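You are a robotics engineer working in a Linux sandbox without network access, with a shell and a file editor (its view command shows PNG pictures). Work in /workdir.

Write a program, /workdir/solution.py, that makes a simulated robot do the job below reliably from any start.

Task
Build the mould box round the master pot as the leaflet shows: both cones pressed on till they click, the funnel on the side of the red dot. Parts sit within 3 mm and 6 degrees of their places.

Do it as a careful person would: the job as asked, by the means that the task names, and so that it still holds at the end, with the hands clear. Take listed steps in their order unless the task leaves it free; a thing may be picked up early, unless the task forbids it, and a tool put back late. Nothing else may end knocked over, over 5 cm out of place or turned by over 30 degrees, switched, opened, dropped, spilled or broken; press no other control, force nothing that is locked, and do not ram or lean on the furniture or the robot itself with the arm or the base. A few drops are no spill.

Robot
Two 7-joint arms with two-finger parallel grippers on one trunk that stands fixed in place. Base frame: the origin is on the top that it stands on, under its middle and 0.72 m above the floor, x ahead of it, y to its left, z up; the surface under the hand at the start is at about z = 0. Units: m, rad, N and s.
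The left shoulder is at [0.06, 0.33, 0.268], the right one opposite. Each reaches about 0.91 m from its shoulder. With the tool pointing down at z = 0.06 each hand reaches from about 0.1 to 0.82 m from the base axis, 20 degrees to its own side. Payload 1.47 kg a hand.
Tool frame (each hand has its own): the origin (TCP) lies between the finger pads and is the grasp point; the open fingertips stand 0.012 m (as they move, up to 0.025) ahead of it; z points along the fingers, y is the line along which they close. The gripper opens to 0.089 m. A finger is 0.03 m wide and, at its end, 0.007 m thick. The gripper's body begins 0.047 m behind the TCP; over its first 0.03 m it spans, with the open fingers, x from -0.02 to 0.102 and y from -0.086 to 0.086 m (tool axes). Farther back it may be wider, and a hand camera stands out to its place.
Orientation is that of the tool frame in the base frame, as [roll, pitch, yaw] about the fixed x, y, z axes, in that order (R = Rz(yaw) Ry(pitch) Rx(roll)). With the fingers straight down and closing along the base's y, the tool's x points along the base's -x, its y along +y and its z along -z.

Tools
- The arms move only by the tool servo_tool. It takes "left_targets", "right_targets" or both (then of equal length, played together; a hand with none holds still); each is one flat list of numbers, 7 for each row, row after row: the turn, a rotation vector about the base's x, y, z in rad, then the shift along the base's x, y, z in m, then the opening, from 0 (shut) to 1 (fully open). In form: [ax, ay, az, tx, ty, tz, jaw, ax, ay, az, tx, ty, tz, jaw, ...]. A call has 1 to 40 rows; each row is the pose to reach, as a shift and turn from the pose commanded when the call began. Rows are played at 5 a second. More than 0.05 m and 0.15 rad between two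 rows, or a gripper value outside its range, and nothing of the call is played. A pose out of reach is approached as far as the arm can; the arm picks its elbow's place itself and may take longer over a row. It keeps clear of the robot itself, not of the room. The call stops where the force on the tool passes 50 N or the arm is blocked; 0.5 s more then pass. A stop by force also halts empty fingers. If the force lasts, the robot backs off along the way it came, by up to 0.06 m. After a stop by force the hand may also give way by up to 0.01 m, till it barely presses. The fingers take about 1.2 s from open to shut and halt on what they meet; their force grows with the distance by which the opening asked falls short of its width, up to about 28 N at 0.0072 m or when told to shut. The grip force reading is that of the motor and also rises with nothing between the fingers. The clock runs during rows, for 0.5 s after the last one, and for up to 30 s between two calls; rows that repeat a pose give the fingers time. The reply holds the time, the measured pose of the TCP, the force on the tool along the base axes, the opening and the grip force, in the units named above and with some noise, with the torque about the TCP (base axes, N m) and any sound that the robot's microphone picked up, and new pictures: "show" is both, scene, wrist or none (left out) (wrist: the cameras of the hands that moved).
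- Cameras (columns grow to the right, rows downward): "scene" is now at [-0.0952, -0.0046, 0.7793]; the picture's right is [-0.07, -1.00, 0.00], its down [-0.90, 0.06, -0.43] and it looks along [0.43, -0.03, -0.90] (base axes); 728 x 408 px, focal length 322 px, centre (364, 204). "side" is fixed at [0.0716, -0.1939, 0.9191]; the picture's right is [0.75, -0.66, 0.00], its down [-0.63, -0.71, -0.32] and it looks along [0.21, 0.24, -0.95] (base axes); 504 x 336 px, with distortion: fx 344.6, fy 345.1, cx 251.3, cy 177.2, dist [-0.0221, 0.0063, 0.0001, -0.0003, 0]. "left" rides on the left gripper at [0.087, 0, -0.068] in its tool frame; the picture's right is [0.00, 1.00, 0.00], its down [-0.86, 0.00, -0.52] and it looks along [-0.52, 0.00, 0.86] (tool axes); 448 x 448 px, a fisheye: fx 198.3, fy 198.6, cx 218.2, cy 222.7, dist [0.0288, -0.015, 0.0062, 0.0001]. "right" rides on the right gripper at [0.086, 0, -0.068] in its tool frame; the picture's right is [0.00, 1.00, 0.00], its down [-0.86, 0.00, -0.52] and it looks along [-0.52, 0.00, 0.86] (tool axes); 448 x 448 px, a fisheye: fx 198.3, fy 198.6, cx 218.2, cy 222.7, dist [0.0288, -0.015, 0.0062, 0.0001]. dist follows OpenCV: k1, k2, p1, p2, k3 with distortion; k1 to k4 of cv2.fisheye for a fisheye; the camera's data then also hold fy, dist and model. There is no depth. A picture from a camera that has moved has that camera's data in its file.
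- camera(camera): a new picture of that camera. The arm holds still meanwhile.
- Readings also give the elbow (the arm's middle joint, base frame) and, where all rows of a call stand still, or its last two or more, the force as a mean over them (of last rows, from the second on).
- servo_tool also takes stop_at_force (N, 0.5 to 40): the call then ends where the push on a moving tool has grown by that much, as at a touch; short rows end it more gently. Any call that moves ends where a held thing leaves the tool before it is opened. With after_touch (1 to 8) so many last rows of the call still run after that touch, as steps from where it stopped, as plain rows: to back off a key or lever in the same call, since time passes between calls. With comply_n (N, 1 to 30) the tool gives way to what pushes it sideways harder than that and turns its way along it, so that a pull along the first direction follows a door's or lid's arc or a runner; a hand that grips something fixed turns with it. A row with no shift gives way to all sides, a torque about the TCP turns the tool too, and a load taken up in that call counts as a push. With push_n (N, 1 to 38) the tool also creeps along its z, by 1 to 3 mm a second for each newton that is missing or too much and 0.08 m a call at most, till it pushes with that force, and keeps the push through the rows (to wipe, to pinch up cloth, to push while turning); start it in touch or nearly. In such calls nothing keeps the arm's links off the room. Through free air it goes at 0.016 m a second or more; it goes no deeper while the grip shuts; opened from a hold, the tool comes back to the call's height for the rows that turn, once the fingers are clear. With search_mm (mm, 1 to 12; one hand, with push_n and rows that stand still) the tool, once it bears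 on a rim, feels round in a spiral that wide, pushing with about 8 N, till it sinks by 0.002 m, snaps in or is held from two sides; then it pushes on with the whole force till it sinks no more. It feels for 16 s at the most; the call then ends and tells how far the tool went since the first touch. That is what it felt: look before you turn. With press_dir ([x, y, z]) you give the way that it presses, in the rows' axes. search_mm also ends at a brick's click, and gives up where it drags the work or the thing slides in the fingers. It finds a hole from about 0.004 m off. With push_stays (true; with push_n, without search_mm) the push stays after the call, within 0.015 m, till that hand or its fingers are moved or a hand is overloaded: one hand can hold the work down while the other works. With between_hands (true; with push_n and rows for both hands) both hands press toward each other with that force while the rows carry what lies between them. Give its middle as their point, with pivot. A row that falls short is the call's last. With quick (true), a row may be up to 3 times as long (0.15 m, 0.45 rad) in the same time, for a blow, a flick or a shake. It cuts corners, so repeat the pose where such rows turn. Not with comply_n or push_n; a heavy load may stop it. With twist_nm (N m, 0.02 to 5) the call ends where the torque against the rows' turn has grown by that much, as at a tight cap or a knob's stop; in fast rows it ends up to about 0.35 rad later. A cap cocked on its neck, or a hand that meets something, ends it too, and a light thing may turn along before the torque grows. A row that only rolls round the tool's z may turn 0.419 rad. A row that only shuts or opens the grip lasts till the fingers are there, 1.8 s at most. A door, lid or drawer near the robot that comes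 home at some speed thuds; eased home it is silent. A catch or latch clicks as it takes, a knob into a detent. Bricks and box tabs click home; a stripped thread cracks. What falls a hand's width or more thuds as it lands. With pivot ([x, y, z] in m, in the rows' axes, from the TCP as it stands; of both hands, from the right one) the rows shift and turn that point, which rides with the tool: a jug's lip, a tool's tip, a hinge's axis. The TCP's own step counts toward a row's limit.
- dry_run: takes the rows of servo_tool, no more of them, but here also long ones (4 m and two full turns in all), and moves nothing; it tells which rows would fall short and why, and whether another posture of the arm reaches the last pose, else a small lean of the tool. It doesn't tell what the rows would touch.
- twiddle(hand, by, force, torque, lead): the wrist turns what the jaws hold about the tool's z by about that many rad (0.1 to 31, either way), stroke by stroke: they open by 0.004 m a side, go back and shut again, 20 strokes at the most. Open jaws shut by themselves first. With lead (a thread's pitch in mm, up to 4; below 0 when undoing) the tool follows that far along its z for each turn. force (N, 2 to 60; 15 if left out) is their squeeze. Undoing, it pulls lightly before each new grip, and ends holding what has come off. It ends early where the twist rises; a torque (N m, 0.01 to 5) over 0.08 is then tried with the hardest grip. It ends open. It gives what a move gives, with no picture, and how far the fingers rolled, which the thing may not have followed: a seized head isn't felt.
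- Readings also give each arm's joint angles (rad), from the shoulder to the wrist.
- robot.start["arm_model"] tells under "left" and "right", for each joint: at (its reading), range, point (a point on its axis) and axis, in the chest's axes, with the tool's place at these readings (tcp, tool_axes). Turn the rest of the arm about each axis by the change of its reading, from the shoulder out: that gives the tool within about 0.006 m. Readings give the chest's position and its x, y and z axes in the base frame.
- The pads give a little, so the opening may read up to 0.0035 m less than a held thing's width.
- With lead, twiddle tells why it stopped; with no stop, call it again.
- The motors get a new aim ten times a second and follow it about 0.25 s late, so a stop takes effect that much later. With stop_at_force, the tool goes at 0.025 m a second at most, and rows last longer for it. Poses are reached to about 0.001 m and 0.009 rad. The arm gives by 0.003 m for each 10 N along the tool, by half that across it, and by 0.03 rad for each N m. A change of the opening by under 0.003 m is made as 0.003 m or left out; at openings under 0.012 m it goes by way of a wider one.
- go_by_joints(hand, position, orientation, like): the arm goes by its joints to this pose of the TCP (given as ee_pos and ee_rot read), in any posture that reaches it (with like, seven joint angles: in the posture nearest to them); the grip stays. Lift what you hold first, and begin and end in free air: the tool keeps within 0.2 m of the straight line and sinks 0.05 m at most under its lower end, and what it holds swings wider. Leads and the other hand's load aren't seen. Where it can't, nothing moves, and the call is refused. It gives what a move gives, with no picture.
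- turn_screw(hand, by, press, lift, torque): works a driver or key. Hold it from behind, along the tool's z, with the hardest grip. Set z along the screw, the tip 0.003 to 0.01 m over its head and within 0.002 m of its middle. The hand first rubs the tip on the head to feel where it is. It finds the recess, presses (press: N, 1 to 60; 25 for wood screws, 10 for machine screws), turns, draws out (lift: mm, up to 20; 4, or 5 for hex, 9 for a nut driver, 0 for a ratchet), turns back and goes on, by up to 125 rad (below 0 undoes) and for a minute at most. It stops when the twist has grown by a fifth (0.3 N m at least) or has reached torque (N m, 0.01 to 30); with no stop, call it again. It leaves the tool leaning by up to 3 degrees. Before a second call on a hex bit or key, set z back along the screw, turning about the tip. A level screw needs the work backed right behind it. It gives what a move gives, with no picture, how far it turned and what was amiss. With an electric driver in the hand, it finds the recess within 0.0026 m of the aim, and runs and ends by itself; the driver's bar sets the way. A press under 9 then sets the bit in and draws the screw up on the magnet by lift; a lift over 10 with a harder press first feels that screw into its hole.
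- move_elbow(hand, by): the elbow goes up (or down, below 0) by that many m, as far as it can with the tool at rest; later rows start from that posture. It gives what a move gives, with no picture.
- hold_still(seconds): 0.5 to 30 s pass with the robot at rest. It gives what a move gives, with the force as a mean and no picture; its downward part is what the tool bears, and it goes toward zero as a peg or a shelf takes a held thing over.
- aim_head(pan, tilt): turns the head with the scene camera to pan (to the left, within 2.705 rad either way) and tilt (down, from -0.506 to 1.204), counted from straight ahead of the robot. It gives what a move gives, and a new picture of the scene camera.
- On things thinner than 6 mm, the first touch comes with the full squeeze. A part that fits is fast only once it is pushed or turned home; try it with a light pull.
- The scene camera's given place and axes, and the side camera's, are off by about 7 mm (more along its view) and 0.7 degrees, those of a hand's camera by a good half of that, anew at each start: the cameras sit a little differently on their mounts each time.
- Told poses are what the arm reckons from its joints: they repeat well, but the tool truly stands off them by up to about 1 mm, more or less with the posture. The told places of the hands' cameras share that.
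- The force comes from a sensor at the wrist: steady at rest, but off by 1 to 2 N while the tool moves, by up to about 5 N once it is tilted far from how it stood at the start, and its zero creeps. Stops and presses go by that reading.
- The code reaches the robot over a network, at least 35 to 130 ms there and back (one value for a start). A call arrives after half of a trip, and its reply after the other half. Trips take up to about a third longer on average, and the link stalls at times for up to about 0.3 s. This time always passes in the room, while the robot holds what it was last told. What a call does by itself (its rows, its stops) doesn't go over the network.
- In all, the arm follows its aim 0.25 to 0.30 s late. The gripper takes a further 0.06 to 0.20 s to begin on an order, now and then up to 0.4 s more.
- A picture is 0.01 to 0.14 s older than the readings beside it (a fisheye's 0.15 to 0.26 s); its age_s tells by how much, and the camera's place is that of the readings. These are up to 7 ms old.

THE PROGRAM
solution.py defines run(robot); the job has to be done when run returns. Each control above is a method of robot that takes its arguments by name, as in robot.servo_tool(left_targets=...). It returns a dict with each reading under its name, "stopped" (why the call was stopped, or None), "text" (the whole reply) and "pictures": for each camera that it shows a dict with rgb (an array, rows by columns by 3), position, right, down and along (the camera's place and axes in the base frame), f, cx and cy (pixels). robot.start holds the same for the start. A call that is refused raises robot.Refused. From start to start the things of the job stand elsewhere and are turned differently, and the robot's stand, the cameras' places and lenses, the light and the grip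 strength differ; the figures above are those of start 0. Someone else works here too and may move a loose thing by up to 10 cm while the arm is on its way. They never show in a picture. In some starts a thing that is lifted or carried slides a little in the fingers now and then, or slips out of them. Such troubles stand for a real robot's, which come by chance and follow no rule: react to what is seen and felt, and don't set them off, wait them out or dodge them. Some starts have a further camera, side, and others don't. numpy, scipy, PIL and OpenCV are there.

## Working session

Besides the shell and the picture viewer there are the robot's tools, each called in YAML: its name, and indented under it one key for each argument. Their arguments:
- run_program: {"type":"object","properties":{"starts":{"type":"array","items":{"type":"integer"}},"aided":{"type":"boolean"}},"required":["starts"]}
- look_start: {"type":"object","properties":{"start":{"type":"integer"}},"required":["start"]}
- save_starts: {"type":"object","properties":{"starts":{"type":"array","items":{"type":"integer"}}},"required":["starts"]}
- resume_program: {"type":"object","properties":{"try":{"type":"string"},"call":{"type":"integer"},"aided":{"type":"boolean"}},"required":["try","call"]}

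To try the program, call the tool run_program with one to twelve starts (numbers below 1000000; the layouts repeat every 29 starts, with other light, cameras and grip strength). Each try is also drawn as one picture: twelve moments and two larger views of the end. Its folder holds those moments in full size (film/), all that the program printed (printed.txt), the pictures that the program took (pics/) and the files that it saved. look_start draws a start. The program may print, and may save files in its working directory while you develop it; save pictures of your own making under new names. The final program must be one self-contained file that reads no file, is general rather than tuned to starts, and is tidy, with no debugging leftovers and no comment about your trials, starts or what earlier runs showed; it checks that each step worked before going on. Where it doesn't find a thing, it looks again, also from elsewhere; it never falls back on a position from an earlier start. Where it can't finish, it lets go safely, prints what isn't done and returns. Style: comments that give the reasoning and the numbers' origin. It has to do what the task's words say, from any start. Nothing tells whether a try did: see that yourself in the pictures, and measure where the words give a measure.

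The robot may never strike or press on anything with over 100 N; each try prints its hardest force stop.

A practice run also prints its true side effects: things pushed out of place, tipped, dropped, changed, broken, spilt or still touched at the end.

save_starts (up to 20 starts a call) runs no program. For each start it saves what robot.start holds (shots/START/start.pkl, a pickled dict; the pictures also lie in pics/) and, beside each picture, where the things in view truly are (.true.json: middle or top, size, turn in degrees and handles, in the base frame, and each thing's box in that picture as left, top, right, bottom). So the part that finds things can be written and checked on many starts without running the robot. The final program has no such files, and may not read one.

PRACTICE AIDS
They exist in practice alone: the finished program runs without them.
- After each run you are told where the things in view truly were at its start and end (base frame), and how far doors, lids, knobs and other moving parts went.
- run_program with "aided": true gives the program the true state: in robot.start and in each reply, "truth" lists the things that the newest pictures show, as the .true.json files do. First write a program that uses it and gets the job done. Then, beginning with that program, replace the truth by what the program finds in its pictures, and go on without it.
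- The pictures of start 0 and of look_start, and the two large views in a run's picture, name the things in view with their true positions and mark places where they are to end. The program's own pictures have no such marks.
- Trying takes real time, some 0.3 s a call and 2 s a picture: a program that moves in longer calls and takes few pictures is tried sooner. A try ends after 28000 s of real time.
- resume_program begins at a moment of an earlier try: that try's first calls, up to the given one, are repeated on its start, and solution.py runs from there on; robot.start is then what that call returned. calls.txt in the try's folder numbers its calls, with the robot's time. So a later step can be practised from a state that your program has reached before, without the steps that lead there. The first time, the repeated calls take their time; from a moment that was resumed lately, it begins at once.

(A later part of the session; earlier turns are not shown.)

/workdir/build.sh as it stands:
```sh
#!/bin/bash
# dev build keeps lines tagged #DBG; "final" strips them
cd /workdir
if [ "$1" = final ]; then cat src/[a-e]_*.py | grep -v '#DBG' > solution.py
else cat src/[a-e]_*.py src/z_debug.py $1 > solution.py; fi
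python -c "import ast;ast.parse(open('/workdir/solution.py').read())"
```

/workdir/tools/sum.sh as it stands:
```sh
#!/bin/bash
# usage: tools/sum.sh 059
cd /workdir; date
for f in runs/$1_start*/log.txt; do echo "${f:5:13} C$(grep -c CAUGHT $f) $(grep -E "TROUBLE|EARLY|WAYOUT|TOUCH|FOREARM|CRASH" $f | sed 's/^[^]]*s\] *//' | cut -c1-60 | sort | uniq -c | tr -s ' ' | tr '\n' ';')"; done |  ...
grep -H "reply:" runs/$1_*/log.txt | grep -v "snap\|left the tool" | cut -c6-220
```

run_program:
  starts: [186,199,200,201,202,203,204,205,206,207,208,209]
  aided: true

```text
start 186: the program ran to its end; ended at 605 s after 462 calls; force stops 0; side effects: none; picture: runs/065_start186/film.png
truly, at the start (base frame, m): master pot middle [0.19, 0.052, 0.024], turned -132.0 degrees; long wall middle [0.257, 0.265, 0.046], turned -90.0 degrees; short wall middle [0.367, 0.265, 0.046], turned -90.0 degrees; long wall middle [0.312, 0.265, 0.046], turned -90.0 degrees; short wall middle [0.422, 0.265, 0.046], turned -90.0 degrees; pouring bridge middle [0.213, -0.187, 0.012], turned -92.0 degrees; weight pin middle [0.402, -0.104, 0.01], turned -55.0 degrees; small funnel middle [0.423, -0.258, 0.021], turned -112.0 degrees; register cone middle [0.497, -0.075, 0.007], turned 76.0 degrees; register cone middle [0.484, 0.007, 0.007], turned -174.0 degrees; mould box leaflet middle [0.626, 0.061, 0.128], turned -91.0 degrees; votive mould middle [0.417, -0.49, 0.025], turned 90.0 degrees; sliding pin middle [0.327, -0.465, 0.016], turned -83.0 degrees
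truly, at the end (base frame, m): master pot middle [0.337, 0.05, 0.04], turned -150.0 degrees; long wall middle [0.293, 0.05, 0.046], turned -90.0 degrees; short wall middle [0.337, -0.003, 0.046], turned 180.0 degrees; long wall middle [0.381, 0.05, 0.046], turned -90.0 degrees; short wall middle [0.337, 0.103, 0.046], turned 0.0 degrees; pouring bridge middle [0.338, 0.05, 0.084], turned -90.0 degrees; weight pin middle [0.337, 0.051, 0.094], turned -21.0 degrees; small funnel middle [0.337, 0.015, 0.104], turned -99.0 degrees; register cone middle [0.31, 0.086, 0.026], turned -55.0 degrees; register cone middle [0.364, 0.014, 0.026], turned -49.0 degrees
The mould box is built.
finished, real 888s

start 199: the program ran to its end; ended at 799 s after 627 calls; force stops 0; side effects: none; picture: runs/065_start199/film.png
truly, at the start (base frame, m): master pot middle [0.468, 0.1, 0.024], turned 139.0 degrees; long wall middle [0.257, 0.265, 0.046], turned -90.0 degrees; short wall middle [0.367, 0.265, 0.046], turned -90.0 degrees; long wall middle [0.312, 0.265, 0.046], turned -90.0 degrees; short wall middle [0.422, 0.265, 0.046], turned -90.0 degrees; pouring bridge middle [0.434, -0.129, 0.012], turned 73.0 degrees; weight pin middle [0.265, -0.288, 0.01], turned -60.0 degrees; small funnel middle [0.333, -0.187, 0.021], turned 75.0 degrees; register cone middle [0.15, -0.169, 0.007], turned 97.0 degrees; register cone middle [0.463, 0.003, 0.007], turned 168.0 degrees; mould box leaflet middle [0.625, 0.068, 0.128], turned -91.0 degrees
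truly, at the end (base frame, m): master pot middle [0.337, 0.05, 0.04], turned 125.0 degrees; long wall middle [0.293, 0.05, 0.046], turned -90.0 degrees; short wall middle [0.337, -0.003, 0.046], turned -180.0 degrees; long wall middle [0.381, 0.05, 0.046], turned -90.0 degrees; short wall middle [0.337, 0.103, 0.046], turned 0.0 degrees; pouring bridge middle [0.338, 0.05, 0.084], turned -90.0 degrees; weight pin middle [0.338, 0.05, 0.094], turned -36.0 degrees; small funnel middle [0.338, 0.013, 0.104], turned 110.0 degrees; register cone middle [0.31, 0.086, 0.026], turned 155.0 degrees; register cone middle [0.364, 0.014, 0.026], turned -66.0 degrees
The mould box is built.
finished, real 1185s

start 200: the program ran to its end; ended at 756 s after 570 calls; force stops 0; side effects: none; picture: runs/065_start200/film.png
truly, at the start (base frame, m): master pot middle [0.198, 0.036, 0.024], turned 37.0 degrees; long wall middle [0.257, 0.215, 0.046], turned -90.0 degrees; short wall middle [0.367, 0.215, 0.046], turned -90.0 degrees; long wall middle [0.312, 0.215, 0.046], turned -90.0 degrees; short wall middle [0.422, 0.215, 0.046], turned -90.0 degrees; pouring bridge middle [0.542, -0.297, 0.012], turned -139.0 degrees; weight pin middle [0.252, -0.251, 0.01], turned -77.0 degrees; small funnel middle [0.42, -0.108, 0.021], turned -61.0 degrees; register cone middle [0.138, -0.033, 0.007], turned 45.0 degrees; register cone middle [0.516, -0.212, 0.007], turned -16.0 degrees; mould box leaflet middle [0.614, 0.033, 0.128], turned -94.0 degrees
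truly, at the end (base frame, m): master pot middle [0.337, 0.001, 0.04], turned 20.0 degrees; long wall middle [0.293, 0.0, 0.046], turned -90.0 degrees; short wall middle [0.337, -0.053, 0.046], turned 180.0 degrees; long wall middle [0.381, 0.0, 0.046], turned -90.0 degrees; short wall middle [0.337, 0.053, 0.046], turned -180.0 degrees; pouring bridge middle [0.338, 0.001, 0.084], turned -90.0 degrees; weight pin middle [0.338, 0.002, 0.094], turned -14.0 degrees; small funnel middle [0.338, -0.035, 0.104], turned -45.0 degrees; register cone middle [0.364, -0.036, 0.026], turned -65.0 degrees; register cone middle [0.31, 0.036, 0.026], turned -34.0 degrees
The mould box is built.
finished, real 1110s

start 201: the program ran to its end; ended at 690 s after 524 calls; force stops 0; side effects: none; picture: runs/065_start201/film.png
truly, at the start (base frame, m): master pot middle [0.118, 0.093, 0.024], turned -109.0 degrees; long wall middle [0.207, 0.315, 0.046], turned -90.0 degrees; short wall middle [0.317, 0.315, 0.046], turned -90.0 degrees; long wall middle [0.262, 0.315, 0.046], turned -90.0 degrees; short wall middle [0.372, 0.315, 0.046], turned -90.0 degrees; pouring bridge middle [0.086, -0.065, 0.012], turned -96.0 degrees; weight pin middle [0.237, -0.091, 0.01], turned 174.0 degrees; small funnel middle [0.481, -0.105, 0.021], turned 171.0 degrees; register cone middle [0.183, 0.103, 0.007], turned -70.0 degrees; register cone middle [0.179, 0.029, 0.007], turned 100.0 degrees; mould box leaflet middle [0.533, 0.179, 0.128], turned -93.0 degrees
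truly, at the end (base frame, m): master pot middle [0.287, 0.099, 0.04], turned -127.0 degrees; long wall middle [0.243, 0.1, 0.046], turned -90.0 degrees; short wall middle [0.287, 0.047, 0.046], turned -180.0 degrees; long wall middle [0.331, 0.1, 0.046], turned -90.0 degrees; short wall middle [0.287, 0.153, 0.046], turned 0.0 degrees; pouring bridge middle [0.287, 0.099, 0.084], turned -90.0 degrees; weight pin middle [0.287, 0.099, 0.094], turned -170.0 degrees; small funnel middle [0.288, 0.063, 0.104], turned 172.0 degrees; register cone middle [0.26, 0.136, 0.026], turned -28.0 degrees; register cone middle [0.314, 0.064, 0.026], turned -59.0 degrees; spiral plate middle [0.246, -0.798, 0.013], turned -100.0 degrees
The mould box is built.
finished, real 984s

start 202: the program ran to its end; ended at 578 s after 471 calls; force stops 0; side effects: none; picture: runs/065_start202/film.png
truly, at the start (base frame, m): master pot middle [0.313, -0.078, 0.024], turned 167.0 degrees; long wall middle [0.257, 0.315, 0.046], turned -90.0 degrees; short wall middle [0.367, 0.315, 0.046], turned -90.0 degrees; long wall middle [0.312, 0.315, 0.046], turned -90.0 degrees; short wall middle [0.422, 0.315, 0.046], turned -90.0 degrees; pouring bridge middle [0.438, -0.179, 0.012], turned -156.0 degrees; weight pin middle [0.229, -0.031, 0.01], turned 69.0 degrees; small funnel middle [0.415, -0.053, 0.021], turned -103.0 degrees; register cone middle [0.083, 0.041, 0.007], turned -52.0 degrees; register cone middle [0.19, 0.09, 0.007], turned -122.0 degrees; mould box leaflet middle [0.615, 0.155, 0.128], turned -92.0 degrees
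truly, at the end (base frame, m): master pot middle [0.338, 0.1, 0.04], turned -177.0 degrees; long wall middle [0.293, 0.1, 0.046], turned -90.0 degrees; short wall middle [0.337, 0.047, 0.046], turned 0.0 degrees; long wall middle [0.381, 0.1, 0.046], turned -90.0 degrees; short wall middle [0.337, 0.153, 0.046], turned -180.0 degrees; pouring bridge middle [0.337, 0.1, 0.084], turned -89.0 degrees; weight pin middle [0.337, 0.1, 0.094], turned 146.0 degrees; small funnel middle [0.337, 0.065, 0.104], turned -87.0 degrees; register cone middle [0.31, 0.136, 0.026], turned 136.0 degrees; register cone middle [0.364, 0.064, 0.026], turned 156.0 degrees
The mould box is built.
finished, real 853s

start 203: the program ran to its end; ended at 626 s after 459 calls; force stops 0; side effects: none; picture: runs/065_start203/film.png
truly, at the start (base frame, m): master pot middle [0.454, -0.089, 0.024], turned 87.0 degrees; long wall middle [0.257, 0.215, 0.046], turned -90.0 degrees; short wall middle [0.367, 0.215, 0.046], turned -90.0 degrees; long wall middle [0.312, 0.215, 0.046], turned -90.0 degrees; short wall middle [0.422, 0.215, 0.046], turned -90.0 degrees; pouring bridge middle [0.138, -0.078, 0.012], turned 133.0 degrees; weight pin middle [0.281, -0.202, 0.01], turned 63.0 degrees; small funnel middle [0.253, -0.311, 0.021], turned -108.0 degrees; register cone middle [0.308, -0.133, 0.007], turned 166.0 degrees; register cone middle [0.39, -0.146, 0.007], turned 33.0 degrees; mould box leaflet middle [0.635, -0.001, 0.128], turned -91.0 degrees
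truly, at the end (base frame, m): master pot middle [0.338, 0.0, 0.04], turned 102.0 degrees; long wall middle [0.293, 0.001, 0.046], turned -90.0 degrees; short wall middle [0.337, -0.053, 0.046], turned -180.0 degrees; long wall middle [0.381, 0.001, 0.046], turned -90.0 degrees; short wall middle [0.337, 0.053, 0.046], turned -180.0 degrees; pouring bridge middle [0.337, 0.001, 0.084], turned -90.0 degrees; weight pin middle [0.338, 0.001, 0.094], turned -135.0 degrees; small funnel middle [0.337, -0.035, 0.104], turned -63.0 degrees; register cone middle [0.364, -0.036, 0.026], turned -48.0 degrees; register cone middle [0.31, 0.036, 0.026], turned 134.0 degrees
The mould box is built.
finished, real 875s

start 204: the program ran to its end; ended at 642 s after 462 calls; force stops 0; side effects: none; picture: runs/065_start204/film.png
truly, at the start (base frame, m): master pot middle [0.324, 0.026, 0.024], turned 37.0 degrees; long wall middle [0.257, 0.415, 0.046], turned -90.0 degrees; short wall middle [0.367, 0.415, 0.046], turned -90.0 degrees; long wall middle [0.312, 0.415, 0.046], turned -90.0 degrees; short wall middle [0.422, 0.415, 0.046], turned -90.0 degrees; pouring bridge middle [0.177, -0.106, 0.012], turned -22.0 degrees; weight pin middle [0.163, 0.212, 0.01], turned -3.0 degrees; small funnel middle [0.081, 0.088, 0.021], turned 92.0 degrees; register cone middle [0.214, 0.202, 0.007], turned -71.0 degrees; register cone middle [0.211, 0.115, 0.007], turned 92.0 degrees; mould box leaflet middle [0.58, 0.218, 0.128], turned -95.0 degrees
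truly, at the end (base frame, m): master pot middle [0.336, 0.201, 0.04], turned 43.0 degrees; long wall middle [0.293, 0.201, 0.046], turned 90.0 degrees; short wall middle [0.337, 0.147, 0.046], turned 0.0 degrees; long wall middle [0.381, 0.201, 0.046], turned -90.0 degrees; short wall middle [0.337, 0.253, 0.046], turned -180.0 degrees; pouring bridge middle [0.337, 0.201, 0.084], turned -90.0 degrees; weight pin middle [0.336, 0.201, 0.094], turned 9.0 degrees; small funnel middle [0.337, 0.165, 0.104], turned 111.0 degrees; register cone middle [0.364, 0.164, 0.026], turned -52.0 degrees; register cone middle [0.31, 0.236, 0.026], turned -38.0 degrees
The mould box is built.
finished, real 898s

start 205: the program ran to its end; ended at 751 s after 594 calls; force stops 0; side effects: none; picture: runs/065_start205/film.png
truly, at the start (base frame, m): master pot middle [0.425, -0.204, 0.024], turned -12.0 degrees; long wall middle [0.207, 0.265, 0.046], turned -90.0 degrees; short wall middle [0.317, 0.265, 0.046], turned -90.0 degrees; long wall middle [0.262, 0.265, 0.046], turned -90.0 degrees; short wall middle [0.372, 0.265, 0.046], turned -90.0 degrees; pouring bridge middle [0.142, -0.195, 0.012], turned -127.0 degrees; weight pin middle [0.396, -0.11, 0.01], turned 91.0 degrees; small funnel middle [0.183, 0.017, 0.021], turned -52.0 degrees; register cone middle [0.217, -0.074, 0.007], turned -37.0 degrees; register cone middle [0.147, 0.123, 0.007], turned -149.0 degrees; mould box leaflet middle [0.574, 0.092, 0.128], turned -87.0 degrees
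truly, at the end (base frame, m): master pot middle [0.286, 0.05, 0.04], turned 29.0 degrees; long wall middle [0.243, 0.05, 0.046], turned 90.0 degrees; short wall middle [0.287, 0.103, 0.046], turned 0.0 degrees; long wall middle [0.331, 0.05, 0.046], turned -90.0 degrees; short wall middle [0.287, -0.003, 0.046], turned -180.0 degrees; pouring bridge middle [0.287, 0.051, 0.084], turned -90.0 degrees; weight pin middle [0.287, 0.051, 0.094], turned -46.0 degrees; small funnel middle [0.287, 0.014, 0.104], turned 10.0 degrees; register cone middle [0.314, 0.014, 0.026], turned -42.0 degrees; register cone middle [0.26, 0.086, 0.026], turned -38.0 degrees; spiral plate middle [0.246, -0.848, 0.013], turned -100.0 degrees
The mould box is built.
finished, real 1129s

start 206: the program ran to its end; ended at 717 s after 525 calls; force stops 0; side effects: none; picture: runs/065_start206/film.png
truly, at the start (base frame, m): master pot middle [0.153, 0.091, 0.024], turned -132.0 degrees; long wall middle [0.257, 0.315, 0.046], turned -90.0 degrees; short wall middle [0.367, 0.315, 0.046], turned -90.0 degrees; long wall middle [0.312, 0.315, 0.046], turned -90.0 degrees; short wall middle [0.422, 0.315, 0.046], turned -90.0 degrees; pouring bridge middle [0.443, -0.106, 0.012], turned 123.0 degrees; weight pin middle [0.186, -0.061, 0.01], turned -152.0 degrees; small funnel middle [0.112, -0.014, 0.021], turned 117.0 degrees; register cone middle [0.093, 0.171, 0.007], turned -88.0 degrees; register cone middle [0.362, -0.037, 0.007], turned -152.0 degrees; mould box leaflet middle [0.612, 0.038, 0.128], turned -92.0 degrees
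truly, at the end (base frame, m): master pot middle [0.336, 0.101, 0.04], turned -148.0 degrees; long wall middle [0.293, 0.1, 0.046], turned -90.0 degrees; short wall middle [0.337, 0.047, 0.046], turned 0.0 degrees; long wall middle [0.381, 0.1, 0.046], turned -90.0 degrees; short wall middle [0.337, 0.153, 0.046], turned -180.0 degrees; pouring bridge middle [0.337, 0.1, 0.084], turned -90.0 degrees; weight pin middle [0.337, 0.101, 0.094], turned -159.0 degrees; small funnel middle [0.338, 0.064, 0.104], turned 53.0 degrees; register cone middle [0.31, 0.136, 0.026], turned -37.0 degrees; register cone middle [0.364, 0.064, 0.026], turned 142.0 degrees
The mould box is built.
finished, real 1012s

start 207: the program ran to its end; ended at 641 s after 462 calls; force stops 0; side effects: none; picture: runs/065_start207/film.png
truly, at the start (base frame, m): master pot middle [0.45, -0.01, 0.024], turned 166.0 degrees; long wall middle [0.257, 0.265, 0.046], turned -90.0 degrees; short wall middle [0.367, 0.265, 0.046], turned -90.0 degrees; long wall middle [0.312, 0.265, 0.046], turned -90.0 degrees; short wall middle [0.422, 0.265, 0.046], turned -90.0 degrees; pouring bridge middle [0.357, -0.143, 0.012], turned 16.0 degrees; weight pin middle [0.115, -0.237, 0.01], turned -119.0 degrees; small funnel middle [0.087, -0.061, 0.021], turned 163.0 degrees; register cone middle [0.453, -0.134, 0.007], turned -30.0 degrees; register cone middle [0.493, -0.194, 0.007], turned 11.0 degrees; mould box leaflet middle [0.604, 0.153, 0.128], turned -91.0 degrees
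truly, at the end (base frame, m): master pot middle [0.336, 0.05, 0.04], turned 165.0 degrees; long wall middle [0.293, 0.05, 0.046], turned -90.0 degrees; short wall middle [0.337, -0.003, 0.046], turned -180.0 degrees; long wall middle [0.381, 0.05, 0.046], turned -90.0 degrees; short wall middle [0.337, 0.103, 0.046], turned 0.0 degrees; pouring bridge middle [0.338, 0.049, 0.084], turned -90.0 degrees; weight pin middle [0.338, 0.049, 0.094], turned -113.0 degrees; small funnel middle [0.338, 0.013, 0.104], turned 134.0 degrees; register cone middle [0.364, 0.014, 0.026], turned 145.0 degrees; register cone middle [0.31, 0.086, 0.026], turned 152.0 degrees
The mould box is built.
finished, real 927s

start 208: the program ran to its end; ended at 667 s after 518 calls; force stops 0; side effects: none; picture: runs/065_start208/film.png
truly, at the start (base frame, m): master pot middle [0.285, -0.229, 0.024], turned 58.0 degrees; long wall middle [0.257, 0.165, 0.046], turned -90.0 degrees; short wall middle [0.367, 0.165, 0.046], turned -90.0 degrees; long wall middle [0.312, 0.165, 0.046], turned -90.0 degrees; short wall middle [0.422, 0.165, 0.046], turned -90.0 degrees; pouring bridge middle [0.433, -0.207, 0.012], turned -92.0 degrees; weight pin middle [0.396, -0.344, 0.01], turned -2.0 degrees; small funnel middle [0.141, -0.266, 0.021], turned 56.0 degrees; register cone middle [0.323, 0.063, 0.007], turned -20.0 degrees; register cone middle [0.572, -0.225, 0.007], turned 42.0 degrees; mould box leaflet middle [0.622, 0.045, 0.128], turned -88.0 degrees; votive mould middle [0.417, -0.59, 0.025], turned 90.0 degrees; sliding pin middle [0.327, -0.565, 0.016], turned -83.0 degrees
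truly, at the end (base frame, m): master pot middle [0.337, -0.05, 0.04], turned 78.0 degrees; long wall middle [0.293, -0.05, 0.046], turned -90.0 degrees; short wall middle [0.337, -0.103, 0.046], turned -180.0 degrees; long wall middle [0.381, -0.05, 0.046], turned -90.0 degrees; short wall middle [0.337, 0.003, 0.046], turned -180.0 degrees; pouring bridge middle [0.338, -0.05, 0.084], turned -90.0 degrees; weight pin middle [0.338, -0.05, 0.094], turned -145.0 degrees; small funnel middle [0.338, -0.085, 0.104], turned 97.0 degrees; register cone middle [0.364, -0.086, 0.026], turned 158.0 degrees; register cone middle [0.31, -0.014, 0.026], turned 138.0 degrees
The mould box is built.
finished, real 976s

start 209: the program ran to its end; ended at 607 s after 479 calls; force stops 0; side effects: none; picture: runs/065_start209/film.png
truly, at the start (base frame, m): master pot middle [0.182, -0.094, 0.024], turned -113.0 degrees; long wall middle [0.257, 0.315, 0.046], turned -90.0 degrees; short wall middle [0.367, 0.315, 0.046], turned -90.0 degrees; long wall middle [0.312, 0.315, 0.046], turned -90.0 degrees; short wall middle [0.422, 0.315, 0.046], turned -90.0 degrees; pouring bridge middle [0.36, -0.247, 0.012], turned -178.0 degrees; weight pin middle [0.218, 0.124, 0.01], turned 120.0 degrees; small funnel middle [0.485, 0.146, 0.021], turned -63.0 degrees; register cone middle [0.427, 0.096, 0.007], turned -25.0 degrees; register cone middle [0.456, 0.003, 0.007], turned 93.0 degrees; mould box leaflet middle [0.63, 0.182, 0.128], turned -88.0 degrees
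truly, at the end (base frame, m): master pot middle [0.337, 0.1, 0.04], turned -113.0 degrees; long wall middle [0.293, 0.1, 0.046], turned -90.0 degrees; short wall middle [0.337, 0.047, 0.046], turned 0.0 degrees; long wall middle [0.381, 0.1, 0.046], turned -90.0 degrees; short wall middle [0.337, 0.153, 0.046], turned -180.0 degrees; pouring bridge middle [0.337, 0.1, 0.084], turned -89.0 degrees; weight pin middle [0.337, 0.1, 0.094], turned 140.0 degrees; small funnel middle [0.338, 0.065, 0.104], turned -60.0 degrees; register cone middle [0.31, 0.136, 0.026], turned -19.0 degrees; register cone middle [0.364, 0.064, 0.026], turned -42.0 degrees
The mould box is built.
finished, real 879s
```

```bash
cd /workdir && tools/sum.sh 065; sed -n 1,330p src/b_vision.py
```

```text
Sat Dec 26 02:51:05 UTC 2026
065_start186/ C2 
065_start199/ C7  1 TROUBLE it could not be made out; 1 TROUBLE it is not seen in its place; 1 TROUBLE it slipped; 1 TROUBLE misfit it has shifted in the fingers;
065_start200/ C0  1 TROUBLE the fingers did not close on it;
065_start201/ C0  1 FOREARM left [20. 20.] [450. -35. 297.] [ 0.237 0.813 0.72; 1 FOREARM left [20. 20.] [451. -35. 297.] [ 0.237 0.813 0.72; 1 TROUBLE it slipped;
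065_start202/ C2 
065_start203/ C0  1 TROUBLE the fingers did not close on it;
065_start204/ C0 
065_start205/ C2  1 TROUBLE it is not as it was; 2 TROUBLE it slipped;
065_start206/ C3  1 TROUBLE it is not seen in its place;
065_start207/ C0 
065_start208/ C0  1 TROUBLE the fingers did not close on it;
065_start209/ C1 
065_start208/log.txt:[472 600s]    reply: None {'left hand out of reach, approached as far as the arm can': 'row 1'}


# --------------------------------------------------------------------------- pictures

# Channels, as weights of red, green and blue; they are linear across a blurred edge.  Where
# the weights add up to zero they ignore grey things and shadows.  The pale bridge needs a
# share of brightness too, to stand out from the yellow walls, but none on its shaded faces.
CHANNELS = {"blue": (-0.5, -0.5, 1), "green": (-0.5, 1, -0.5), "red": (1, -0.5, -0.5),
            "yellow": (-0.5, 1, -0.5), "teal": (-1, 0.5, 0.5), "brass": (0.5, 0.5, -1),
            "sage": (-0.7, 1.7, -0.7), "olive": (0, 1.2, -1.2), "wood": (0.7, 0, -0.7),
            "dark": (-1 / 3,) * 3, "light": (1 / 3,) * 3}
IN_SHADE = {"sage": "olive"}
# Colour classes after white balance: hue from, hue to (degrees), saturation from, to.  Each
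# spans its part's lit and shaded faces, and ends about halfway to the next colour on the table.
CLASSES = {"blue": (200, 240, 0.36, 1), "green": (100, 150, 0.33, 1), "red": (345, 372, 0.5, 1),
           "yellow": (39.5, 60, 0.46, 1), "teal": (143, 198, 0.2, 1), "brass": (36, 54, 0.42, 1),
           "sage": (58, 112, 0.045, 0.3), "wood": (22, 39, 0.24, 0.6)}


class View:
    """A picture and its camera.  A hand's camera is placed by its `mount` on the tool."""

    def __init__(self, picture, tool=None, mount=None, opening=None):
        told = from_axes(*(picture[key] for key in ("right", "down", "along", "position")))
        self.pose = told if tool is None else tool @ mount
        self.tool, self.opening = tool, opening
        self.focal = np.array([picture["f"], picture.get("fy", picture["f"])])
        self.centre = np.array([picture["cx"], picture["cy"]])
        self.bend = picture["dist"] if picture.get("model") == "fisheye" else None
        rgb = picture["rgb"].astype(np.float32)
        self.size = np.array(rgb.shape[1::-1])
        self.rgb = rgb * (190 / self._white(rgb)).astype(np.float32)    # the table's grey in any light
        self._channels, self._hsv = {}, None

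    def _white(self, rgb):
        """The table is the brightest large grey surface; a gripper may fill the lowest quarter."""
        pixels = rgb[:int(len(rgb) * 0.75):2, ::2].reshape(-1, 3)
        pixels = pixels[np.ptp(pixels, axis=1) < 0.3 * pixels.max(1)]
        bright = pixels.mean(1)
        return np.median(pixels[bright >= 0.65 * np.percentile(bright, 93)], axis=0)

    @property
    def eye(self):
        return self.pose[:3, 3]

    def _stretch(self, angle):
        return 1 + sum(k * angle ** (2 * i + 2) for i, k in enumerate(self.bend))

    def pixels(self, points, pose=None):
        pose = self.pose if pose is None else pose
        local = (points - pose[:3, 3]) @ pose[:3, :3]
        if self.bend is None:
            scale = 1 / np.maximum(local[..., 2], 1e-6)
        else:
            radius = norm(local[..., :2]) + 1e-12
            angle = np.arctan2(radius, local[..., 2])
            scale = angle * self._stretch(angle) / radius
        return self.centre + self.focal * local[..., :2] * scale[..., None]

    def rays(self, pixels):
        flat = (pixels - self.centre) / self.focal
        radius = norm(flat)[..., None] + 1e-12
        if self.bend is None:
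            angle = np.arctan(radius)
        else:
            angle = radius
            for _ in range(5):
                angle = radius / self._stretch(angle)
        return np.concatenate([flat / radius * np.sin(angle), np.cos(angle)], -1) @ self.pose[:3, :3].T

    def on_level(self, pixels, height):
        """Where the pixels' rays meet a level plane."""
        rays = self.rays(pixels)
        return self.eye + rays * ((height - self.eye[2]) / np.minimum(rays[..., 2:], -1e-3))

    def shows(self, points):
        """Which points lie in the picture, and not behind the camera's own gripper."""
        pixels = self.pixels(points)
        inside = ((pixels > 2) & (pixels < self.size - 3)).all(-1)
        if self.bend is not None:
            inside &= norm(pixels - self.size / 2) < self.size[0] / 2 - 7
        if self.tool is not None:
            back = inverse(self.tool)
            eye = carry(back, self.eye)
            # The soft pads stand about a millimetre farther out than the reading says.
            boxes, margin = gripper_boxes(self.opening + 2 * MM)[:9], np.array([0.7, 0, 0.7]) * MM
            enter, leave = box_span(eye, (carry(back, points) - eye)[..., None, :],
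                                    boxes[:, 0] - margin, boxes[:, 1] + margin)
            inside &= ~((enter < leave) & (enter < 1) & (leave > 0)).any(-1)
        return inside

    def channel(self, tint):
        if tint not in self._channels:
            self._channels[tint] = self.rgb @ np.float32(CHANNELS[tint])
        return self._channels[tint]

    def mask(self, tint):
        """The pixels of a colour class."""
        if self._hsv is None:
            smooth = cv2.GaussianBlur(self.rgb, (0, 0), 0.7 if self.bend is None else 1.0)
            self._hsv = cv2.cvtColor(smooth, cv2.COLOR_RGB2HSV).transpose(2, 0, 1)
        hue, saturation, value = self._hsv
        first, last, least, most = CLASSES[tint]
        darkest = 80 if tint == "sage" else 30      # below that, grain makes up colours
        return (((hue - first) % 360 <= last - first) & (saturation >= least)
                & (saturation <= most) & (value > darkest))

    def sample(self, image, points):
        """An image's values at a 2-D array of points in space."""
        return sample(image, self.pixels(points))

    def outlines(self, pixels, things):
        """Which pixels lie on the boxes of some things, widened by what their poses may be off."""
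        rays, hit = self.rays(pixels), np.zeros(pixels.shape[:-1], bool)
        for shape, pose in things:
            eye = carry(inverse(pose), self.eye)
            margin = MM + 0.01 * norm(eye)
            enter, leave = box_span(eye, rays @ pose[:3, :3], shape.low - margin, shape.high + margin)
            hit |= (enter < leave) & (leave > 0)
        return hit

    def blobs(self, tint, height, smallest, largest, known=()):
        """Patches of a colour, off the known things, with an area between two bounds (m^2).

        Each is returned as its pixels' points on the level of `height`.
        """
        mask = self.mask(tint).astype(np.uint8)
        mask[mask > 0] = ~self.outlines(np.argwhere(mask)[:, ::-1], known)
        mask = cv2.morphologyEx(mask, cv2.MORPH_CLOSE, np.ones((3, 3), np.uint8))
        count, labels, stats, centres = cv2.connectedComponentsWithStats(mask)
        found = []
        for label in range(1, count):
            centre = self.on_level(centres[label], height)
            pixel = norm(np.cross(*(self.rays(centres[label] + np.eye(2)) - self.rays(centres[label]))))
            area = stats[label, cv2.CC_STAT_AREA] * pixel * norm(centre - self.eye) ** 2
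            if smallest < area < largest and stats[label, cv2.CC_STAT_AREA] > 5:
                found.append(self.on_level(np.argwhere(labels == label)[:, ::-1], height))
        return found


def sample(image, pixels, smoothness=cv2.INTER_LINEAR):
    pixels = np.clip(pixels, -10, 2000).astype(np.float32)
    return cv2.remap(image.astype(np.float32, copy=False), pixels[..., 0], pixels[..., 1], smoothness,
                     borderMode=cv2.BORDER_REPLICATE)


# --------------------------------------------------------------------------- fitting outlines

# A right fit has a merit of 0.6 to 0.9, or from 0.4 on where the fingers hide much of a small
# part.  A fit to half of a part comes to about 0.4, one to something else to about 0.2.
POOR_FIT, FAIR_FIT, GOOD_FIT = 0.28, 0.42, 0.5


def find_edges(view, tint, points, tangents, outward, reach):
    """Seek each model edge up to `reach` pixels across itself.

    Returns the pixels found, the directions of search and which edges were found.
    """
    pixels = view.pixels(points)
    along = unit(view.pixels(points + 1e-4 * tangents) - pixels)
    across = along[:, ::-1] * [1, -1]
    across *= np.where(((view.pixels(points + 1e-4 * outward) - pixels) * across).sum(1) < 0, -1, 1)[:, None]
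    steps = np.arange(-reach - 2, reach + 2.01, 0.5)
    line = pixels[:, None] + steps[:, None] * across[:, None]
    profiles = [np.mean([sample(view.channel(name), line + k * along[:, None], cv2.INTER_CUBIC)
                         for k in (-1, 0, 1)], axis=0) for name in {tint, IN_SHADE.get(tint, tint)}]
    # The channel falls on leaving the shape; the steepest fall near the model's edge wins, and a
    # parabola places it between the samples.  Less than 1.8 levels a pixel may be mere grain.
    fall = (-2 * gaussian_filter1d(profiles, 1.5, axis=2, order=1)).max(0)
    before, here, after = fall[:, 2:-4], fall[:, 3:-3], fall[:, 4:-2]
    merit = np.where((here >= before) & (here > after), here, 0) * np.exp(-0.7 * (steps[3:-3] / reach) ** 2)
    best = np.arange(len(points)), merit.argmax(1)
    before, here, after = before[best], here[best], after[best]
    offset = steps[3:-3][best[1]] + 0.25 * np.clip((before - after) / (before - 2 * here + after - 1e-9), -1, 1)
    return pixels + offset[:, None] * across, across, (merit[best] > 0) & (here > 1.8)


def coloured(shape, points):
    """Which of a shape's points have its colour: of the pin, only the head."""
    return points[:, 2] > (39 * MM if shape is PIN else -np.inf)


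def seen_edges(view, shape, pose, others, reach):
    """Match a shape's unhidden edges: (model points, pixels, directions, found, on the silhouette)."""
    eye = carry(inverse(pose), view.eye)
    matches = []
    for kind, (tint, points, tangents, outward) in enumerate(shape.edges(eye)):
        # Test a point just off the edge: it must be in sight, and for a silhouette
        # nothing of the same colour may lie behind it.
        aside = unit(np.cross(tangents, eye - points))
        aside *= np.sign((aside * outward).sum(1))[:, None]
        probe = points + (aside * norm(points - eye)[:, None] / 200 if kind == 0 else unit(eye - points) * MM)
        probe = carry(pose, probe)
        keep = view.shows(probe) & coloured(shape, points)
        for other, place in [(shape, pose), *others]:
            if not keep.any():
                break
            back = inverse(place)
            origin, points_there = carry(back, view.eye), carry(back, probe[keep])
            slack = 0 if place is pose else 3 * MM      # what the shape stands on does not hide it
            hidden = other.blocks(origin, points_there + unit(origin - points_there) * slack)
            if kind == 0 and other.tint == tint:
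                hidden |= other.blocks(origin, points_there, beyond=True)
            keep[keep] = ~hidden
        if keep.any():
            directions = np.array([tangents[keep], outward[keep]]) @ pose[:3, :3].T
            found = find_edges(view, tint, carry(pose, points[keep]), *directions, reach)
            matches.append((points[keep], *found, np.full(keep.sum(), kind == 0)))
    return [np.concatenate(column) for column in zip(*matches)] if matches else None


class Fit:
    """Fit parameters so that shapes' edges lie on the pictures' edges.

    layout(x) lists (shape, pose) and lens(x), if given, is the camera's mount.
    `doubt` holds the parameters' standard deviations about zero, their prior value.
    Shading makes a silhouette look up to a pixel larger or smaller all round; this `swell`
    is fitted too, lest it be taken for distance.  The result has x, the first shape's
    pose, the `count` of edge points, and their `merit`, from 0 to 1 for a perfect match.
    """

    def __init__(self, views, layout, doubt, reaches, others=(), lens=None):
        self.layout, self.lens, self.doubt = layout, lens, np.array(doubt, float)
        self.x, self.swell = np.zeros(len(doubt)), 0.0
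        for reach in reaches:
            self.matches = self._match(views, others, reach)
            if not self.matches:
                break
            self.found, self.outer = (np.concatenate([match[k] for match in self.matches]) for k in (-2, -1))
            for _ in range(3):
                self._improve(max(0.35, reach / 4))
        self.pose = layout(self.x)[0][1]
        self.count = self.merit = 0
        if self.matches:
            self.count, self.merit = len(self.found), np.mean(self.found / (1 + (self._misses(self.x) / 0.5) ** 2))

    def _match(self, views, others, reach):
        things, matches = self.layout(self.x), []
        for view in views:
            if self.lens:
                view.pose = view.tool @ self.lens(self.x)
            for i, thing in enumerate(things):
                match = seen_edges(view, *thing, [*others, *things[:i], *things[i + 1:]], reach)
                if match:
                    matches.append((view, i, *match))
        return matches

    def _misses(self, x):
        things = self.layout(x)
        lens = self.lens(x) if self.lens else None
        return self.swell * self.outer + np.concatenate([
            ((view.pixels(carry(things[i][1], points), view.tool @ lens if self.lens else None) - pixels)
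             * across).sum(1) for view, i, points, pixels, across, *_ in self.matches])

    def _improve(self, scale):
        """One Gauss-Newton step with Cauchy weights; an edge counts as good to 0.5 pixels."""
        miss, doubt = self._misses(self.x), np.append(self.doubt, 0.25)
        slopes = [(self._misses(self.x + step) - miss) * 1e3 for step in np.diag(self.doubt) * 1e-3]
        slopes, state = np.stack([*slopes, self.outer * doubt[-1]], 1), np.append(self.x, self.swell)
        weight = self.found / (1 + (miss / scale) ** 2) / 0.5 ** 2
        normal = slopes.T @ (slopes * weight[:, None]) + np.eye(len(state))
        state -= doubt * np.linalg.solve(normal, slopes.T @ (weight * miss) + state / doubt)
        self.x, self.swell = state[:-1], state[-1]


def fit_free(views, shape, guess, shift, turn, reaches, others=(), axes=np.eye(3)):
    """Fit one shape that may be off its guess by `shift` along and `turn` about three axes."""
    doubt = np.maximum([*np.broadcast_to(shift, 3), *np.broadcast_to(turn, 3)], 1e-6)

    def fit_from(start, reaches):
        middle = carry(start, shape.middle)
        return Fit(views, lambda x: [(shape, shifted(turned(start, axes @ x[3:], middle), axes @ x[:3]))],
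                   doubt, reaches, others)

    fit = fit_from(guess, reaches)
    if shape is BRIDGE:
        # Its outline is the same end for end; only the 24 points round the funnel's hole tell.
        # Each point that is seen counts for or against, so a hole out of sight does no harm.
        other = fit_from(fit.pose @ spot(yaw=np.pi), reaches[-1:])
        if other.count * (other.merit - FAIR_FIT) > fit.count * (fit.merit - FAIR_FIT) + 4:
            return other
    return fit


# --------------------------------------------------------------------------- the rough map

def grid_on(origin, first, second, spans, pitch):
    """Points on a plane: rows run along `second`, columns along `first`."""
    columns, rows = (np.arange(low, high, pitch) for low, high in spans)
    return np.asarray(origin) + columns[None, :, None] * first + rows[:, None, None] * second


def best_match(image, template):
    _, score, _, corner = cv2.minMaxLoc(cv2.matchTemplate(image, template, cv2.TM_CCOEFF_NORMED))
    return score, corner[::-1]


def find_plate(view):
    """The plate's pose from its pattern on the table: dark, with a light boss and a red dot.

    The picture is laid out flat on the table and matched at every 5 degrees.  The template takes
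    in a light margin round the plate; a correlation under 0.55 is no plate.
    """
    pitch = 4 * MM
    table = grid_on(UP * PLATE_TOP, level(0), level(np.pi / 2), ((-0.05, 0.8), (-0.7, 0.7)), pitch)
    image = np.dstack([np.minimum(-view.sample(view.channel("dark"), table), 170),
                       view.sample(view.channel("red"), table)])
    best = 0.55, None
    for yaw in np.arange(0, 360, 5) * DEG:
        x, y, _ = grid_on((0, 0, 0), level(-yaw), level(np.pi / 2 - yaw), ((-0.104, 0.105),) * 2, pitch).T
        dark = (np.abs(x) < PLATE.high[0]) & (np.abs(y) < PLATE.high[1]) & (np.hypot(x, y) > BOSS.depth)
        template = np.dstack([170 - 110 * dark.T, 150 * (np.hypot(x - 77.5 * MM, y) < 11 * MM).T])
        score, (row, column) = best_match(image, template.astype(np.float32))
        if score > best[0]:
            best = score, spot(*table[row, column, :2] + 0.104, 0, yaw)
    return best[1]


def find_rack(view, plate):
    """The rack's pose: where the upper halves of its walls cover the yellow and the teal best.

    The teal walls give the first guesses; their middle is 55 mm from the rack's.
    """
    masks = {shape: cv2.GaussianBlur(view.mask(shape.tint).astype(np.float32), (0, 0), 1.5)
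             for shape in (LONG_WALL, SHORT_WALL)}
    face = grid_on((0, 0, 0), level(0), UP, ((-0.058, 0.06), (0.045, 0.085)), 0.0128).reshape(-1, 3)

    def cover(pose):
        return np.mean([view.sample(masks[shape], carry(pose @ slot, face)[None]) for shape, slot in RACK_SLOTS])
```

```bash
cd /workdir && sed -n 330,530p src/b_vision.py; grep -n -B14 -A6 "misfit it has shifted" runs/065_start199/log.txt | cut -c1-180
```

```text
    guesses = [spot(*points.mean(0)[:2], 0, yaw) @ spot(y=-0.055)
               for points in view.blobs("teal", 0.06, 8e-4, 300e-4)
               for yaw in np.arange(0, 360, 15) * DEG if norm(points.mean(0) - plate[:3, 3]) < 0.45]
    if not guesses:
        return None
    best = max(guesses, key=cover)
    for step in np.repeat([0.02, 0.01, 0.005, 0.0025], 3):
        best = max((best @ spot(x * step, y * step, 0, yaw * step * 8)
                    for x, y, yaw in itertools.product((0, -1, 1), repeat=3)), key=cover)
    return best if cover(best) > 0.45 else None


# The leaflet (420 x 295 mm) leans back by 30 degrees.  Its frame lies in the middle of its
# lower edge, with x pointing behind it.  Its drawings: mm to the right, mm up the sheet,
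# half width, half height, darkness.
LEAFLET_UP = np.array([0.5, 0.0, 0.866])
LEAFLET_DRAWINGS = [(-102, 50, 42, 32, 0.7), (100, 47, 46, 37, 0.75), (-152, 220, 38, 24, 0.75),
                    *((right, 220, 38, 24, 0.45) for right in (-51, 50, 151)),
                    *((right, 125, 30, 24, 0.35) for right in (-152, -51, 50, 151))]
LEAFLET = Shape([(210, 0), (210, 295)], None, 4)
LEAFLET_SHEET = frame(turn=(0, 30 * DEG, 0)) @ spot(yaw=np.pi / 2)


def find_leaflet(view, plate):
    """The leaflet's pose: where, behind the plate, its sheet would have to stand to show its drawings so."""
    pitch = 7 * MM
    right, up, _ = grid_on((0, 0, 0), level(0), level(np.pi / 2), ((-210, 211), (0, 260)), pitch / MM).T
    template = sum(dark * (np.hypot((right - x) / a, (up - y) / b) < 1) for x, y, a, b, dark in LEAFLET_DRAWINGS)
    template = cv2.GaussianBlur(template.T.astype(np.float32), (0, 0), 0.8)
    darkness = cv2.GaussianBlur(view.channel("dark"), (0, 0), 1.2)
    best = 0.45, None
    for ahead, yaw in itertools.product(np.arange(0.08, 0.36, 0.005), np.arange(-15, 16, 2.5) * DEG):
        pose = spot(plate[0, 3] + ahead, plate[1, 3], 0, yaw)
        sheet = carry(pose, grid_on((0, 0, 0), level(-np.pi / 2), LEAFLET_UP, ((-0.45, 0.45), (0, 0.26)), pitch))
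        score, (_, column) = best_match(view.sample(darkness, sheet), template)
        if score > best[0]:
            best = score, spot(*sheet[0, column + template.shape[1] // 2], yaw)
    return best[1]


# --------------------------------------------------------------------------- loose parts

# The usual ways in which a part rests, as its lean (degrees), the most likely first, and the
# bounds of the area of its colour (cm^2).
RESTS = {CONE: [95, 0], POT: [0], PIN: [90], FUNNEL: [0, 65], BRIDGE: [0],
         LONG_WALL: [0], SHORT_WALL: [0], HOLDER: [0]}
AREAS = {CONE: (0.4, 8), POT: (6, 45), PIN: (0.5, 9), FUNNEL: (3.5, 25), BRIDGE: (8, 80),
         LONG_WALL: (7, 250), SHORT_WALL: (7, 250), HOLDER: (10, 70)}


def colour_centre(shape):
    """The middle of what shows a part's colour: the pin's head, the funnel's bowl."""
    return UP * {PIN: 50 * MM, FUNNEL: 28 * MM}.get(shape, shape.middle[2])


def resting(shape, lean, yaw, floor=0.0):
    """The part at rest, with the centre of its colour above the origin."""
    pose = spot(yaw=yaw) @ frame(turn=(0, lean * DEG, 0)) @ frame(-colour_centre(shape))
    return raised(pose, floor - carry(pose, shape.ridges[:, 0])[:, 2].min())


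def off_rest(shape, pose):
    """By how many degrees a pose's lean differs from that of the nearest usual rest."""
    return min(abs(lean_of(pose) / DEG - rest) for rest in RESTS[shape])


def along_axis(point, axis):
    """The pose of a round part with its z along an axis, and the spin that `resting` would give it."""
    return spot(*point, azimuth(axis)) @ frame(turn=(0, np.arccos(np.clip(axis[2], -1, 1)), 0))


def main_axis(blob):
    return azimuth(np.linalg.eigh(np.cov(blob[:, :2].T))[1][:, 1])


def covers(view, shape, pose, blob):
    """The share of a blob's pixels that the shape accounts for."""
    back = inverse(pose)
    points = view.on_level(view.pixels(blob[::len(blob) // 150 + 1]), -0.001)
    return shape.blocks(carry(back, view.eye), carry(back, points)).mean()


def pin_axis(views, head, axes, doubt=3.5 * MM):
    """Along which of some axes a pin points to its head.

    The steel shaft is as grey as the table, so its edges are faint.  But 14 to 46 mm from the
    head's middle it shows as a streak, 7 mm wide, that is lighter or darker than both its sides.
    """
    def streak(view, axis):
        across = unit(np.cross(axis, view.eye - head))
        strip = grid_on(head, across, -axis, ((-3.5 * MM - doubt, 3.5 * MM + doubt), (0.014, 0.046)), 0.7 * MM)
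        strip = view.sample(view.channel("light"), strip)
        sides = np.array([strip[:, 5:-5] - strip[:, :-10], strip[:, 5:-5] - strip[:, 10:]])
        return max(np.sqrt(np.maximum((sign * sides).min(0), 0)).mean(0).max() for sign in (1, -1))

    return max(axes, key=lambda axis: sum(streak(view, axis) for view in views))


def identify(view, shape, blob, floor, others):
    """Try each usual rest and each direction of a part on a blob; returns the best fit."""
    pixel = view.pixels(blob).mean(0)
    pixel_size = norm(blob.mean(0) - view.eye) / view.focal[0]
    reach = np.clip(0.3 * shape.radius / pixel_size, 3, 12)
    directions, doubt = np.arange(0, 360, 30) * DEG, 0.3
    if shape is PIN:
        axis = pin_axis([view], view.on_level(pixel, floor + PIN.depth), map(level, np.arange(0, 360, 1.5) * DEG))
        directions, doubt = [azimuth(axis)], 0.01
    if not shape.spun:      # an oblong part lies along the blob's main axis
        directions = [main_axis(blob) + turn for turn in (0, 0.1, -0.1)]

    def fit(guess, reaches):
        found = fit_free([view], shape, guess, (0.01, 0.01, 0), (0, 0, doubt), reaches, others)
        found.merit *= covers(view, shape, found.pose, blob) * (found.count > 8)
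        return found

    fits = []
    for lean in RESTS[shape]:
        for yaw in [0] if shape.spun and lean == 0 else directions:
            pose = resting(shape, lean, yaw, floor)
            centre = carry(pose, colour_centre(shape))
            fits.append(fit(shifted(pose, view.on_level(pixel, centre[2]) - centre), [reach, 3]))
    fits.sort(key=lambda found: -found.merit)
    return max((fit(found.pose, [3, 2]) for found in fits[:4]), key=lambda found: found.merit)


def rough_poses(views, patches, shape, others):
    """Poses in which a part about fills a patch of pixels in each of several pictures.

    A random search: many guesses wander, in ever smaller steps, to where the part's points
    show its colour (or may be hidden) and the patches' sight lines meet the part's box.
    """
    chance = np.random.default_rng(0)
    points = shape.skin[coloured(shape, shape.skin)] - colour_centre(shape)
    low, high, points = points.min(0), points.max(0), chance.choice(points, 120)
    across = [np.eye(3) - np.outer(ray, ray) for ray in map(View.rays, views, [patch.mean(0) for patch in patches])]
    centre = np.linalg.solve(sum(across), sum(part @ view.eye for part, view in zip(across, views)))
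    tall = [thing for thing in others if thing[0] not in (PLATE, RACK, BOSS, PEG)]
    evidence = []
    for view, patch in zip(views, patches):
        grid = np.stack(np.meshgrid(*map(np.arange, view.size)), -1)
        distance = norm(centre - view.eye)
        hidden = view.outlines(grid, tall) | ~view.shows(view.eye + view.rays(grid) * distance)
        gaps = [cv2.distanceTransform(np.uint8(~mask), cv2.DIST_L2, 3) for mask in (view.mask(shape.tint), hidden)]
        evidence.append((view, np.minimum(gaps[0], gaps[1] + 1) * distance / view.focal[0],
                         view.rays(chance.choice(patch, 80))))

    def cost(turns, places):
        cloud = points @ turns.transpose(0, 2, 1) + places[:, None]
        total = np.maximum(-cloud[..., 2].min(1), 0)
        for view, gap, rays in evidence:
            enter, leave = box_span((view.eye - places)[:, None] @ turns, rays @ turns, low, high)
            total += sample(gap, view.pixels(cloud)).mean(1) + np.clip(enter - leave, 0, 0.4 * shape.radius).mean(1)
        return total

    turns, places = Rotation.random(500, random_state=0).as_matrix(), np.tile(centre, (500, 1))
    costs = cost(turns, places)
    for step in np.geomspace(0.3, 0.01, 90):
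        new_turns = Rotation.from_rotvec(chance.normal(0, step, places.shape)).as_matrix() @ turns
        new_places = places + chance.normal(0, step * 0.5 * shape.radius, places.shape)
        new_costs = cost(new_turns, new_places)
        better = new_costs < costs
        turns[better], places[better], costs[better] = new_turns[better], new_places[better], new_costs[better]
        kept = np.argsort(costs)[:max(40, int(len(costs) * 0.96))]
        turns, places, costs = turns[kept], places[kept], costs[kept]
    poses = []
    for turn, place in zip(turns, places):      # keep those that differ by more than half turns
        axes = [2] if shape.spun else [0, 1, 2]
        if all(np.abs((turn * pose[:3, :3]).sum(0))[axes].min() < 0.95 for pose in poses):
            poses.append(from_axes(*turn.T, place))
    return [pose @ frame(turn=(flip, 0, 0)) @ frame(-colour_centre(shape)) for pose in poses[:4] for flip in (0, np.pi)]


def identify_tumbled(views, blobs, shape, likely, others):
    """Find a part's pose, whatever it is, from a blob in each of several pictures; returns the fit.

    The `likely` poses, such as its seat, win unless another fits clearly better.
    """
    def fit(guess, shift, turn, reaches, bonus):
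        found = fit_free(views, shape, guess, shift, turn, reaches, others)
        cover = np.mean([covers(view, shape, found.pose, blob) for view, blob in zip(views, blobs)])
        sunk = carry(found.pose, shape.ridges[:, 0])[:, 2].min() < -5 * MM
        found.merit *= cover * bonus * (found.count > 20 and not sunk)
        return found

    patches = [view.pixels(blob) for view, blob in zip(views, blobs)]
    fits = [fit(pose, 0.005, 0.1, [8, 5, 3, 2], 1) for pose in rough_poses(views, patches, shape, others)]
    if shape is PIN:        # its head is as long as it is thick: only the shaft tells how it lies
        axis, scatter = np.zeros(3), np.random.default_rng(0).normal(size=(800, 3))
        for spread_out, doubt in ((1, 3.5 * MM), (0.2, MM), (0.05, MM)):
            head = carry(max(fits, key=lambda found: found.merit).pose, colour_centre(PIN))
            axis = pin_axis(views, head, unit(axis + spread_out * scatter), doubt)
            fits = [fit(along_axis(head, axis) @ frame(-colour_centre(PIN)), 0.002, 0.005, [4, 3, 2], 1)]
    best = max(fits + [fit(pose, 0.001, 0.01, [4, 3, 2], 1.15) for pose in likely], key=lambda found: found.merit)
    trace("   tumbled:", np.round([found.merit for found in fits], 2), show(best.pose))  #DBG
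    if shape.spun:
        best.pose = along_axis(best.pose[:3, 3], best.pose[:3, 2])
    return best
87-[201 275s]    fit held: x [-0.3 -0.1  0.4  1.1  0.5  1.5  0. ] swell -0.0 merit 0.75 n 99
88-[201 275s]    fit plate: x [0.1 0.  0.1 1.1 1.2 1.2] swell 0.1 merit 0.88 n 180
89-[205 279s] DEPTH LONG_WALL 3 N [0.1 0.2 9.9]
90-[206 281s] DEPTH LONG_WALL 10 N [ 0.5 -0.3 -0. ]
91-[215 288s]    fit seated: x [ 0.1 -0.6 -0.4 38.1  5.7  2.2] swell -0.0 merit 0.76 n 201
92-[215 288s]    foot [ 0.1 -0.8  0.   0.  -0.5 -0.8] 2
93-[215 288s] CHECKPOINT built4 real 396s
94-[215 288s] ===== the second long wall
95-[215 288s]    312 picks
96-[217 288s] plan left pick [257 234  86] h-90 t-15 open 22 place [293  19  86] h-90 t-15 refused 0
97-[220 293s]    fit found: x [ 1.9 -0.1 -0.  -1.7 -0.  -1. ] swell -0.2 merit 0.82 n 109
98-[227 301s] gripped 5.9 of 6; off [ 0.1 -0.1 -0.4] F [0.3 0.  0.3]
99-[228 302s]    route vias 0 rows 10 top 0.150
100-[232 306s]    fit held: x [  4.7  -1.6   2.5 -15.9  -0.   36.3   0. ] swell -0.3 merit 0.36 n 79
101:[232 306s] TROUBLE misfit it has shifted in the fingers
102-[233 308s]    route vias 1 rows 43 top 0.222
103-[237 321s] regrip [ 0.1 -0.5 26.2]
104-[244 328s] gripped 5.9 of 6; off [0.2 0.9 0.1] F [0.4 0.1 0.9]
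105-[245 329s]    route vias 1 rows 29 top 0.189
106-[249 336s]    fit SLID: x [ 0.4 -0.2 -0.  -6.1  0.4  4.3  7.2] swell 0.2 merit 0.61 n 100
107-[249 336s]    fit held: x [ 0.4 -0.2 -0.  -6.1  0.4  4.3  7.2] swell 0.2 merit 0.61 n 100
```

```bash
cd /workdir && rm -rf src_v9 && cp -r src src_v9 && ./build.sh final && awk 'length>120 {print FNR": "length}' solution.py; wc solution.py; grep -nE "trace|checkpoint|DBG|DEV|NAMES|show\(|pickle|open\(|truth|start [0-9]|trial" solution.py; python - <<'E'
import ast,collections,builtins,symtable
src=open('/workdir/solution.py').read(); tree=ast.parse(src)
uses=collections.Counter()
for n in ast.walk(tree):
    if isinstance(n,ast.Name) and isinstance(n.ctx,ast.Load): uses[n.id]+=1
    if isinstance(n,ast.Attribute) and isinstance(n.ctx,ast.Load): uses[n.attr]+=1
defs=set()
for n in ast.walk(tree):
    if isinstance(n,(ast.FunctionDef,ast.ClassDef)): defs.add(n.name)
    if isinstance(n,ast.Name) and isinstance(n.ctx,ast.Store): defs.add(n.id)
    if isinstance(n,ast.Attribute) and isinstance(n.ctx,ast.Store): defs.add(n.attr)
    if isinstance(n,ast.alias): defs.add(n.asname or n.name)
print('unused',sorted(d for d in defs if not uses[d]))
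# per-function unused locals / args
for f in ast.walk(tree):
    if isinstance(f,ast.FunctionDef):
        loads={n.id for n in ast.walk(f) if isinstance(n,ast.Name) and isinstance(n.ctx,ast.Load)}
        st={n.id for n in ast.walk(f) if isinstance(n,ast.Name) and isinstance(n.ctx,ast.Store)}|{a.arg for a in f.args.args}
        u=[s for s in st-loads if s not in('_','self')]
        if u: print(f.name,u)
# undefined globals
top=symtable.symtable(src,'s','exec'); g={s.get_name() for s in top.get_symbols() if s.is_assigned() or s.is_imported() or s.is_namespace()}
def walk(t):
    for s in t.get_symbols():
        if s.is_global() and s.is_referenced() and s.get_name() not in g and not hasattr(builtins,s.get_name()): print('undefined',t.get_name(),s.get_name())
    for c in t.get_children(): walk(c)
walk(top)
E
```

```text
  2367  15613 122215 solution.py
unused ['_', 'run']
```

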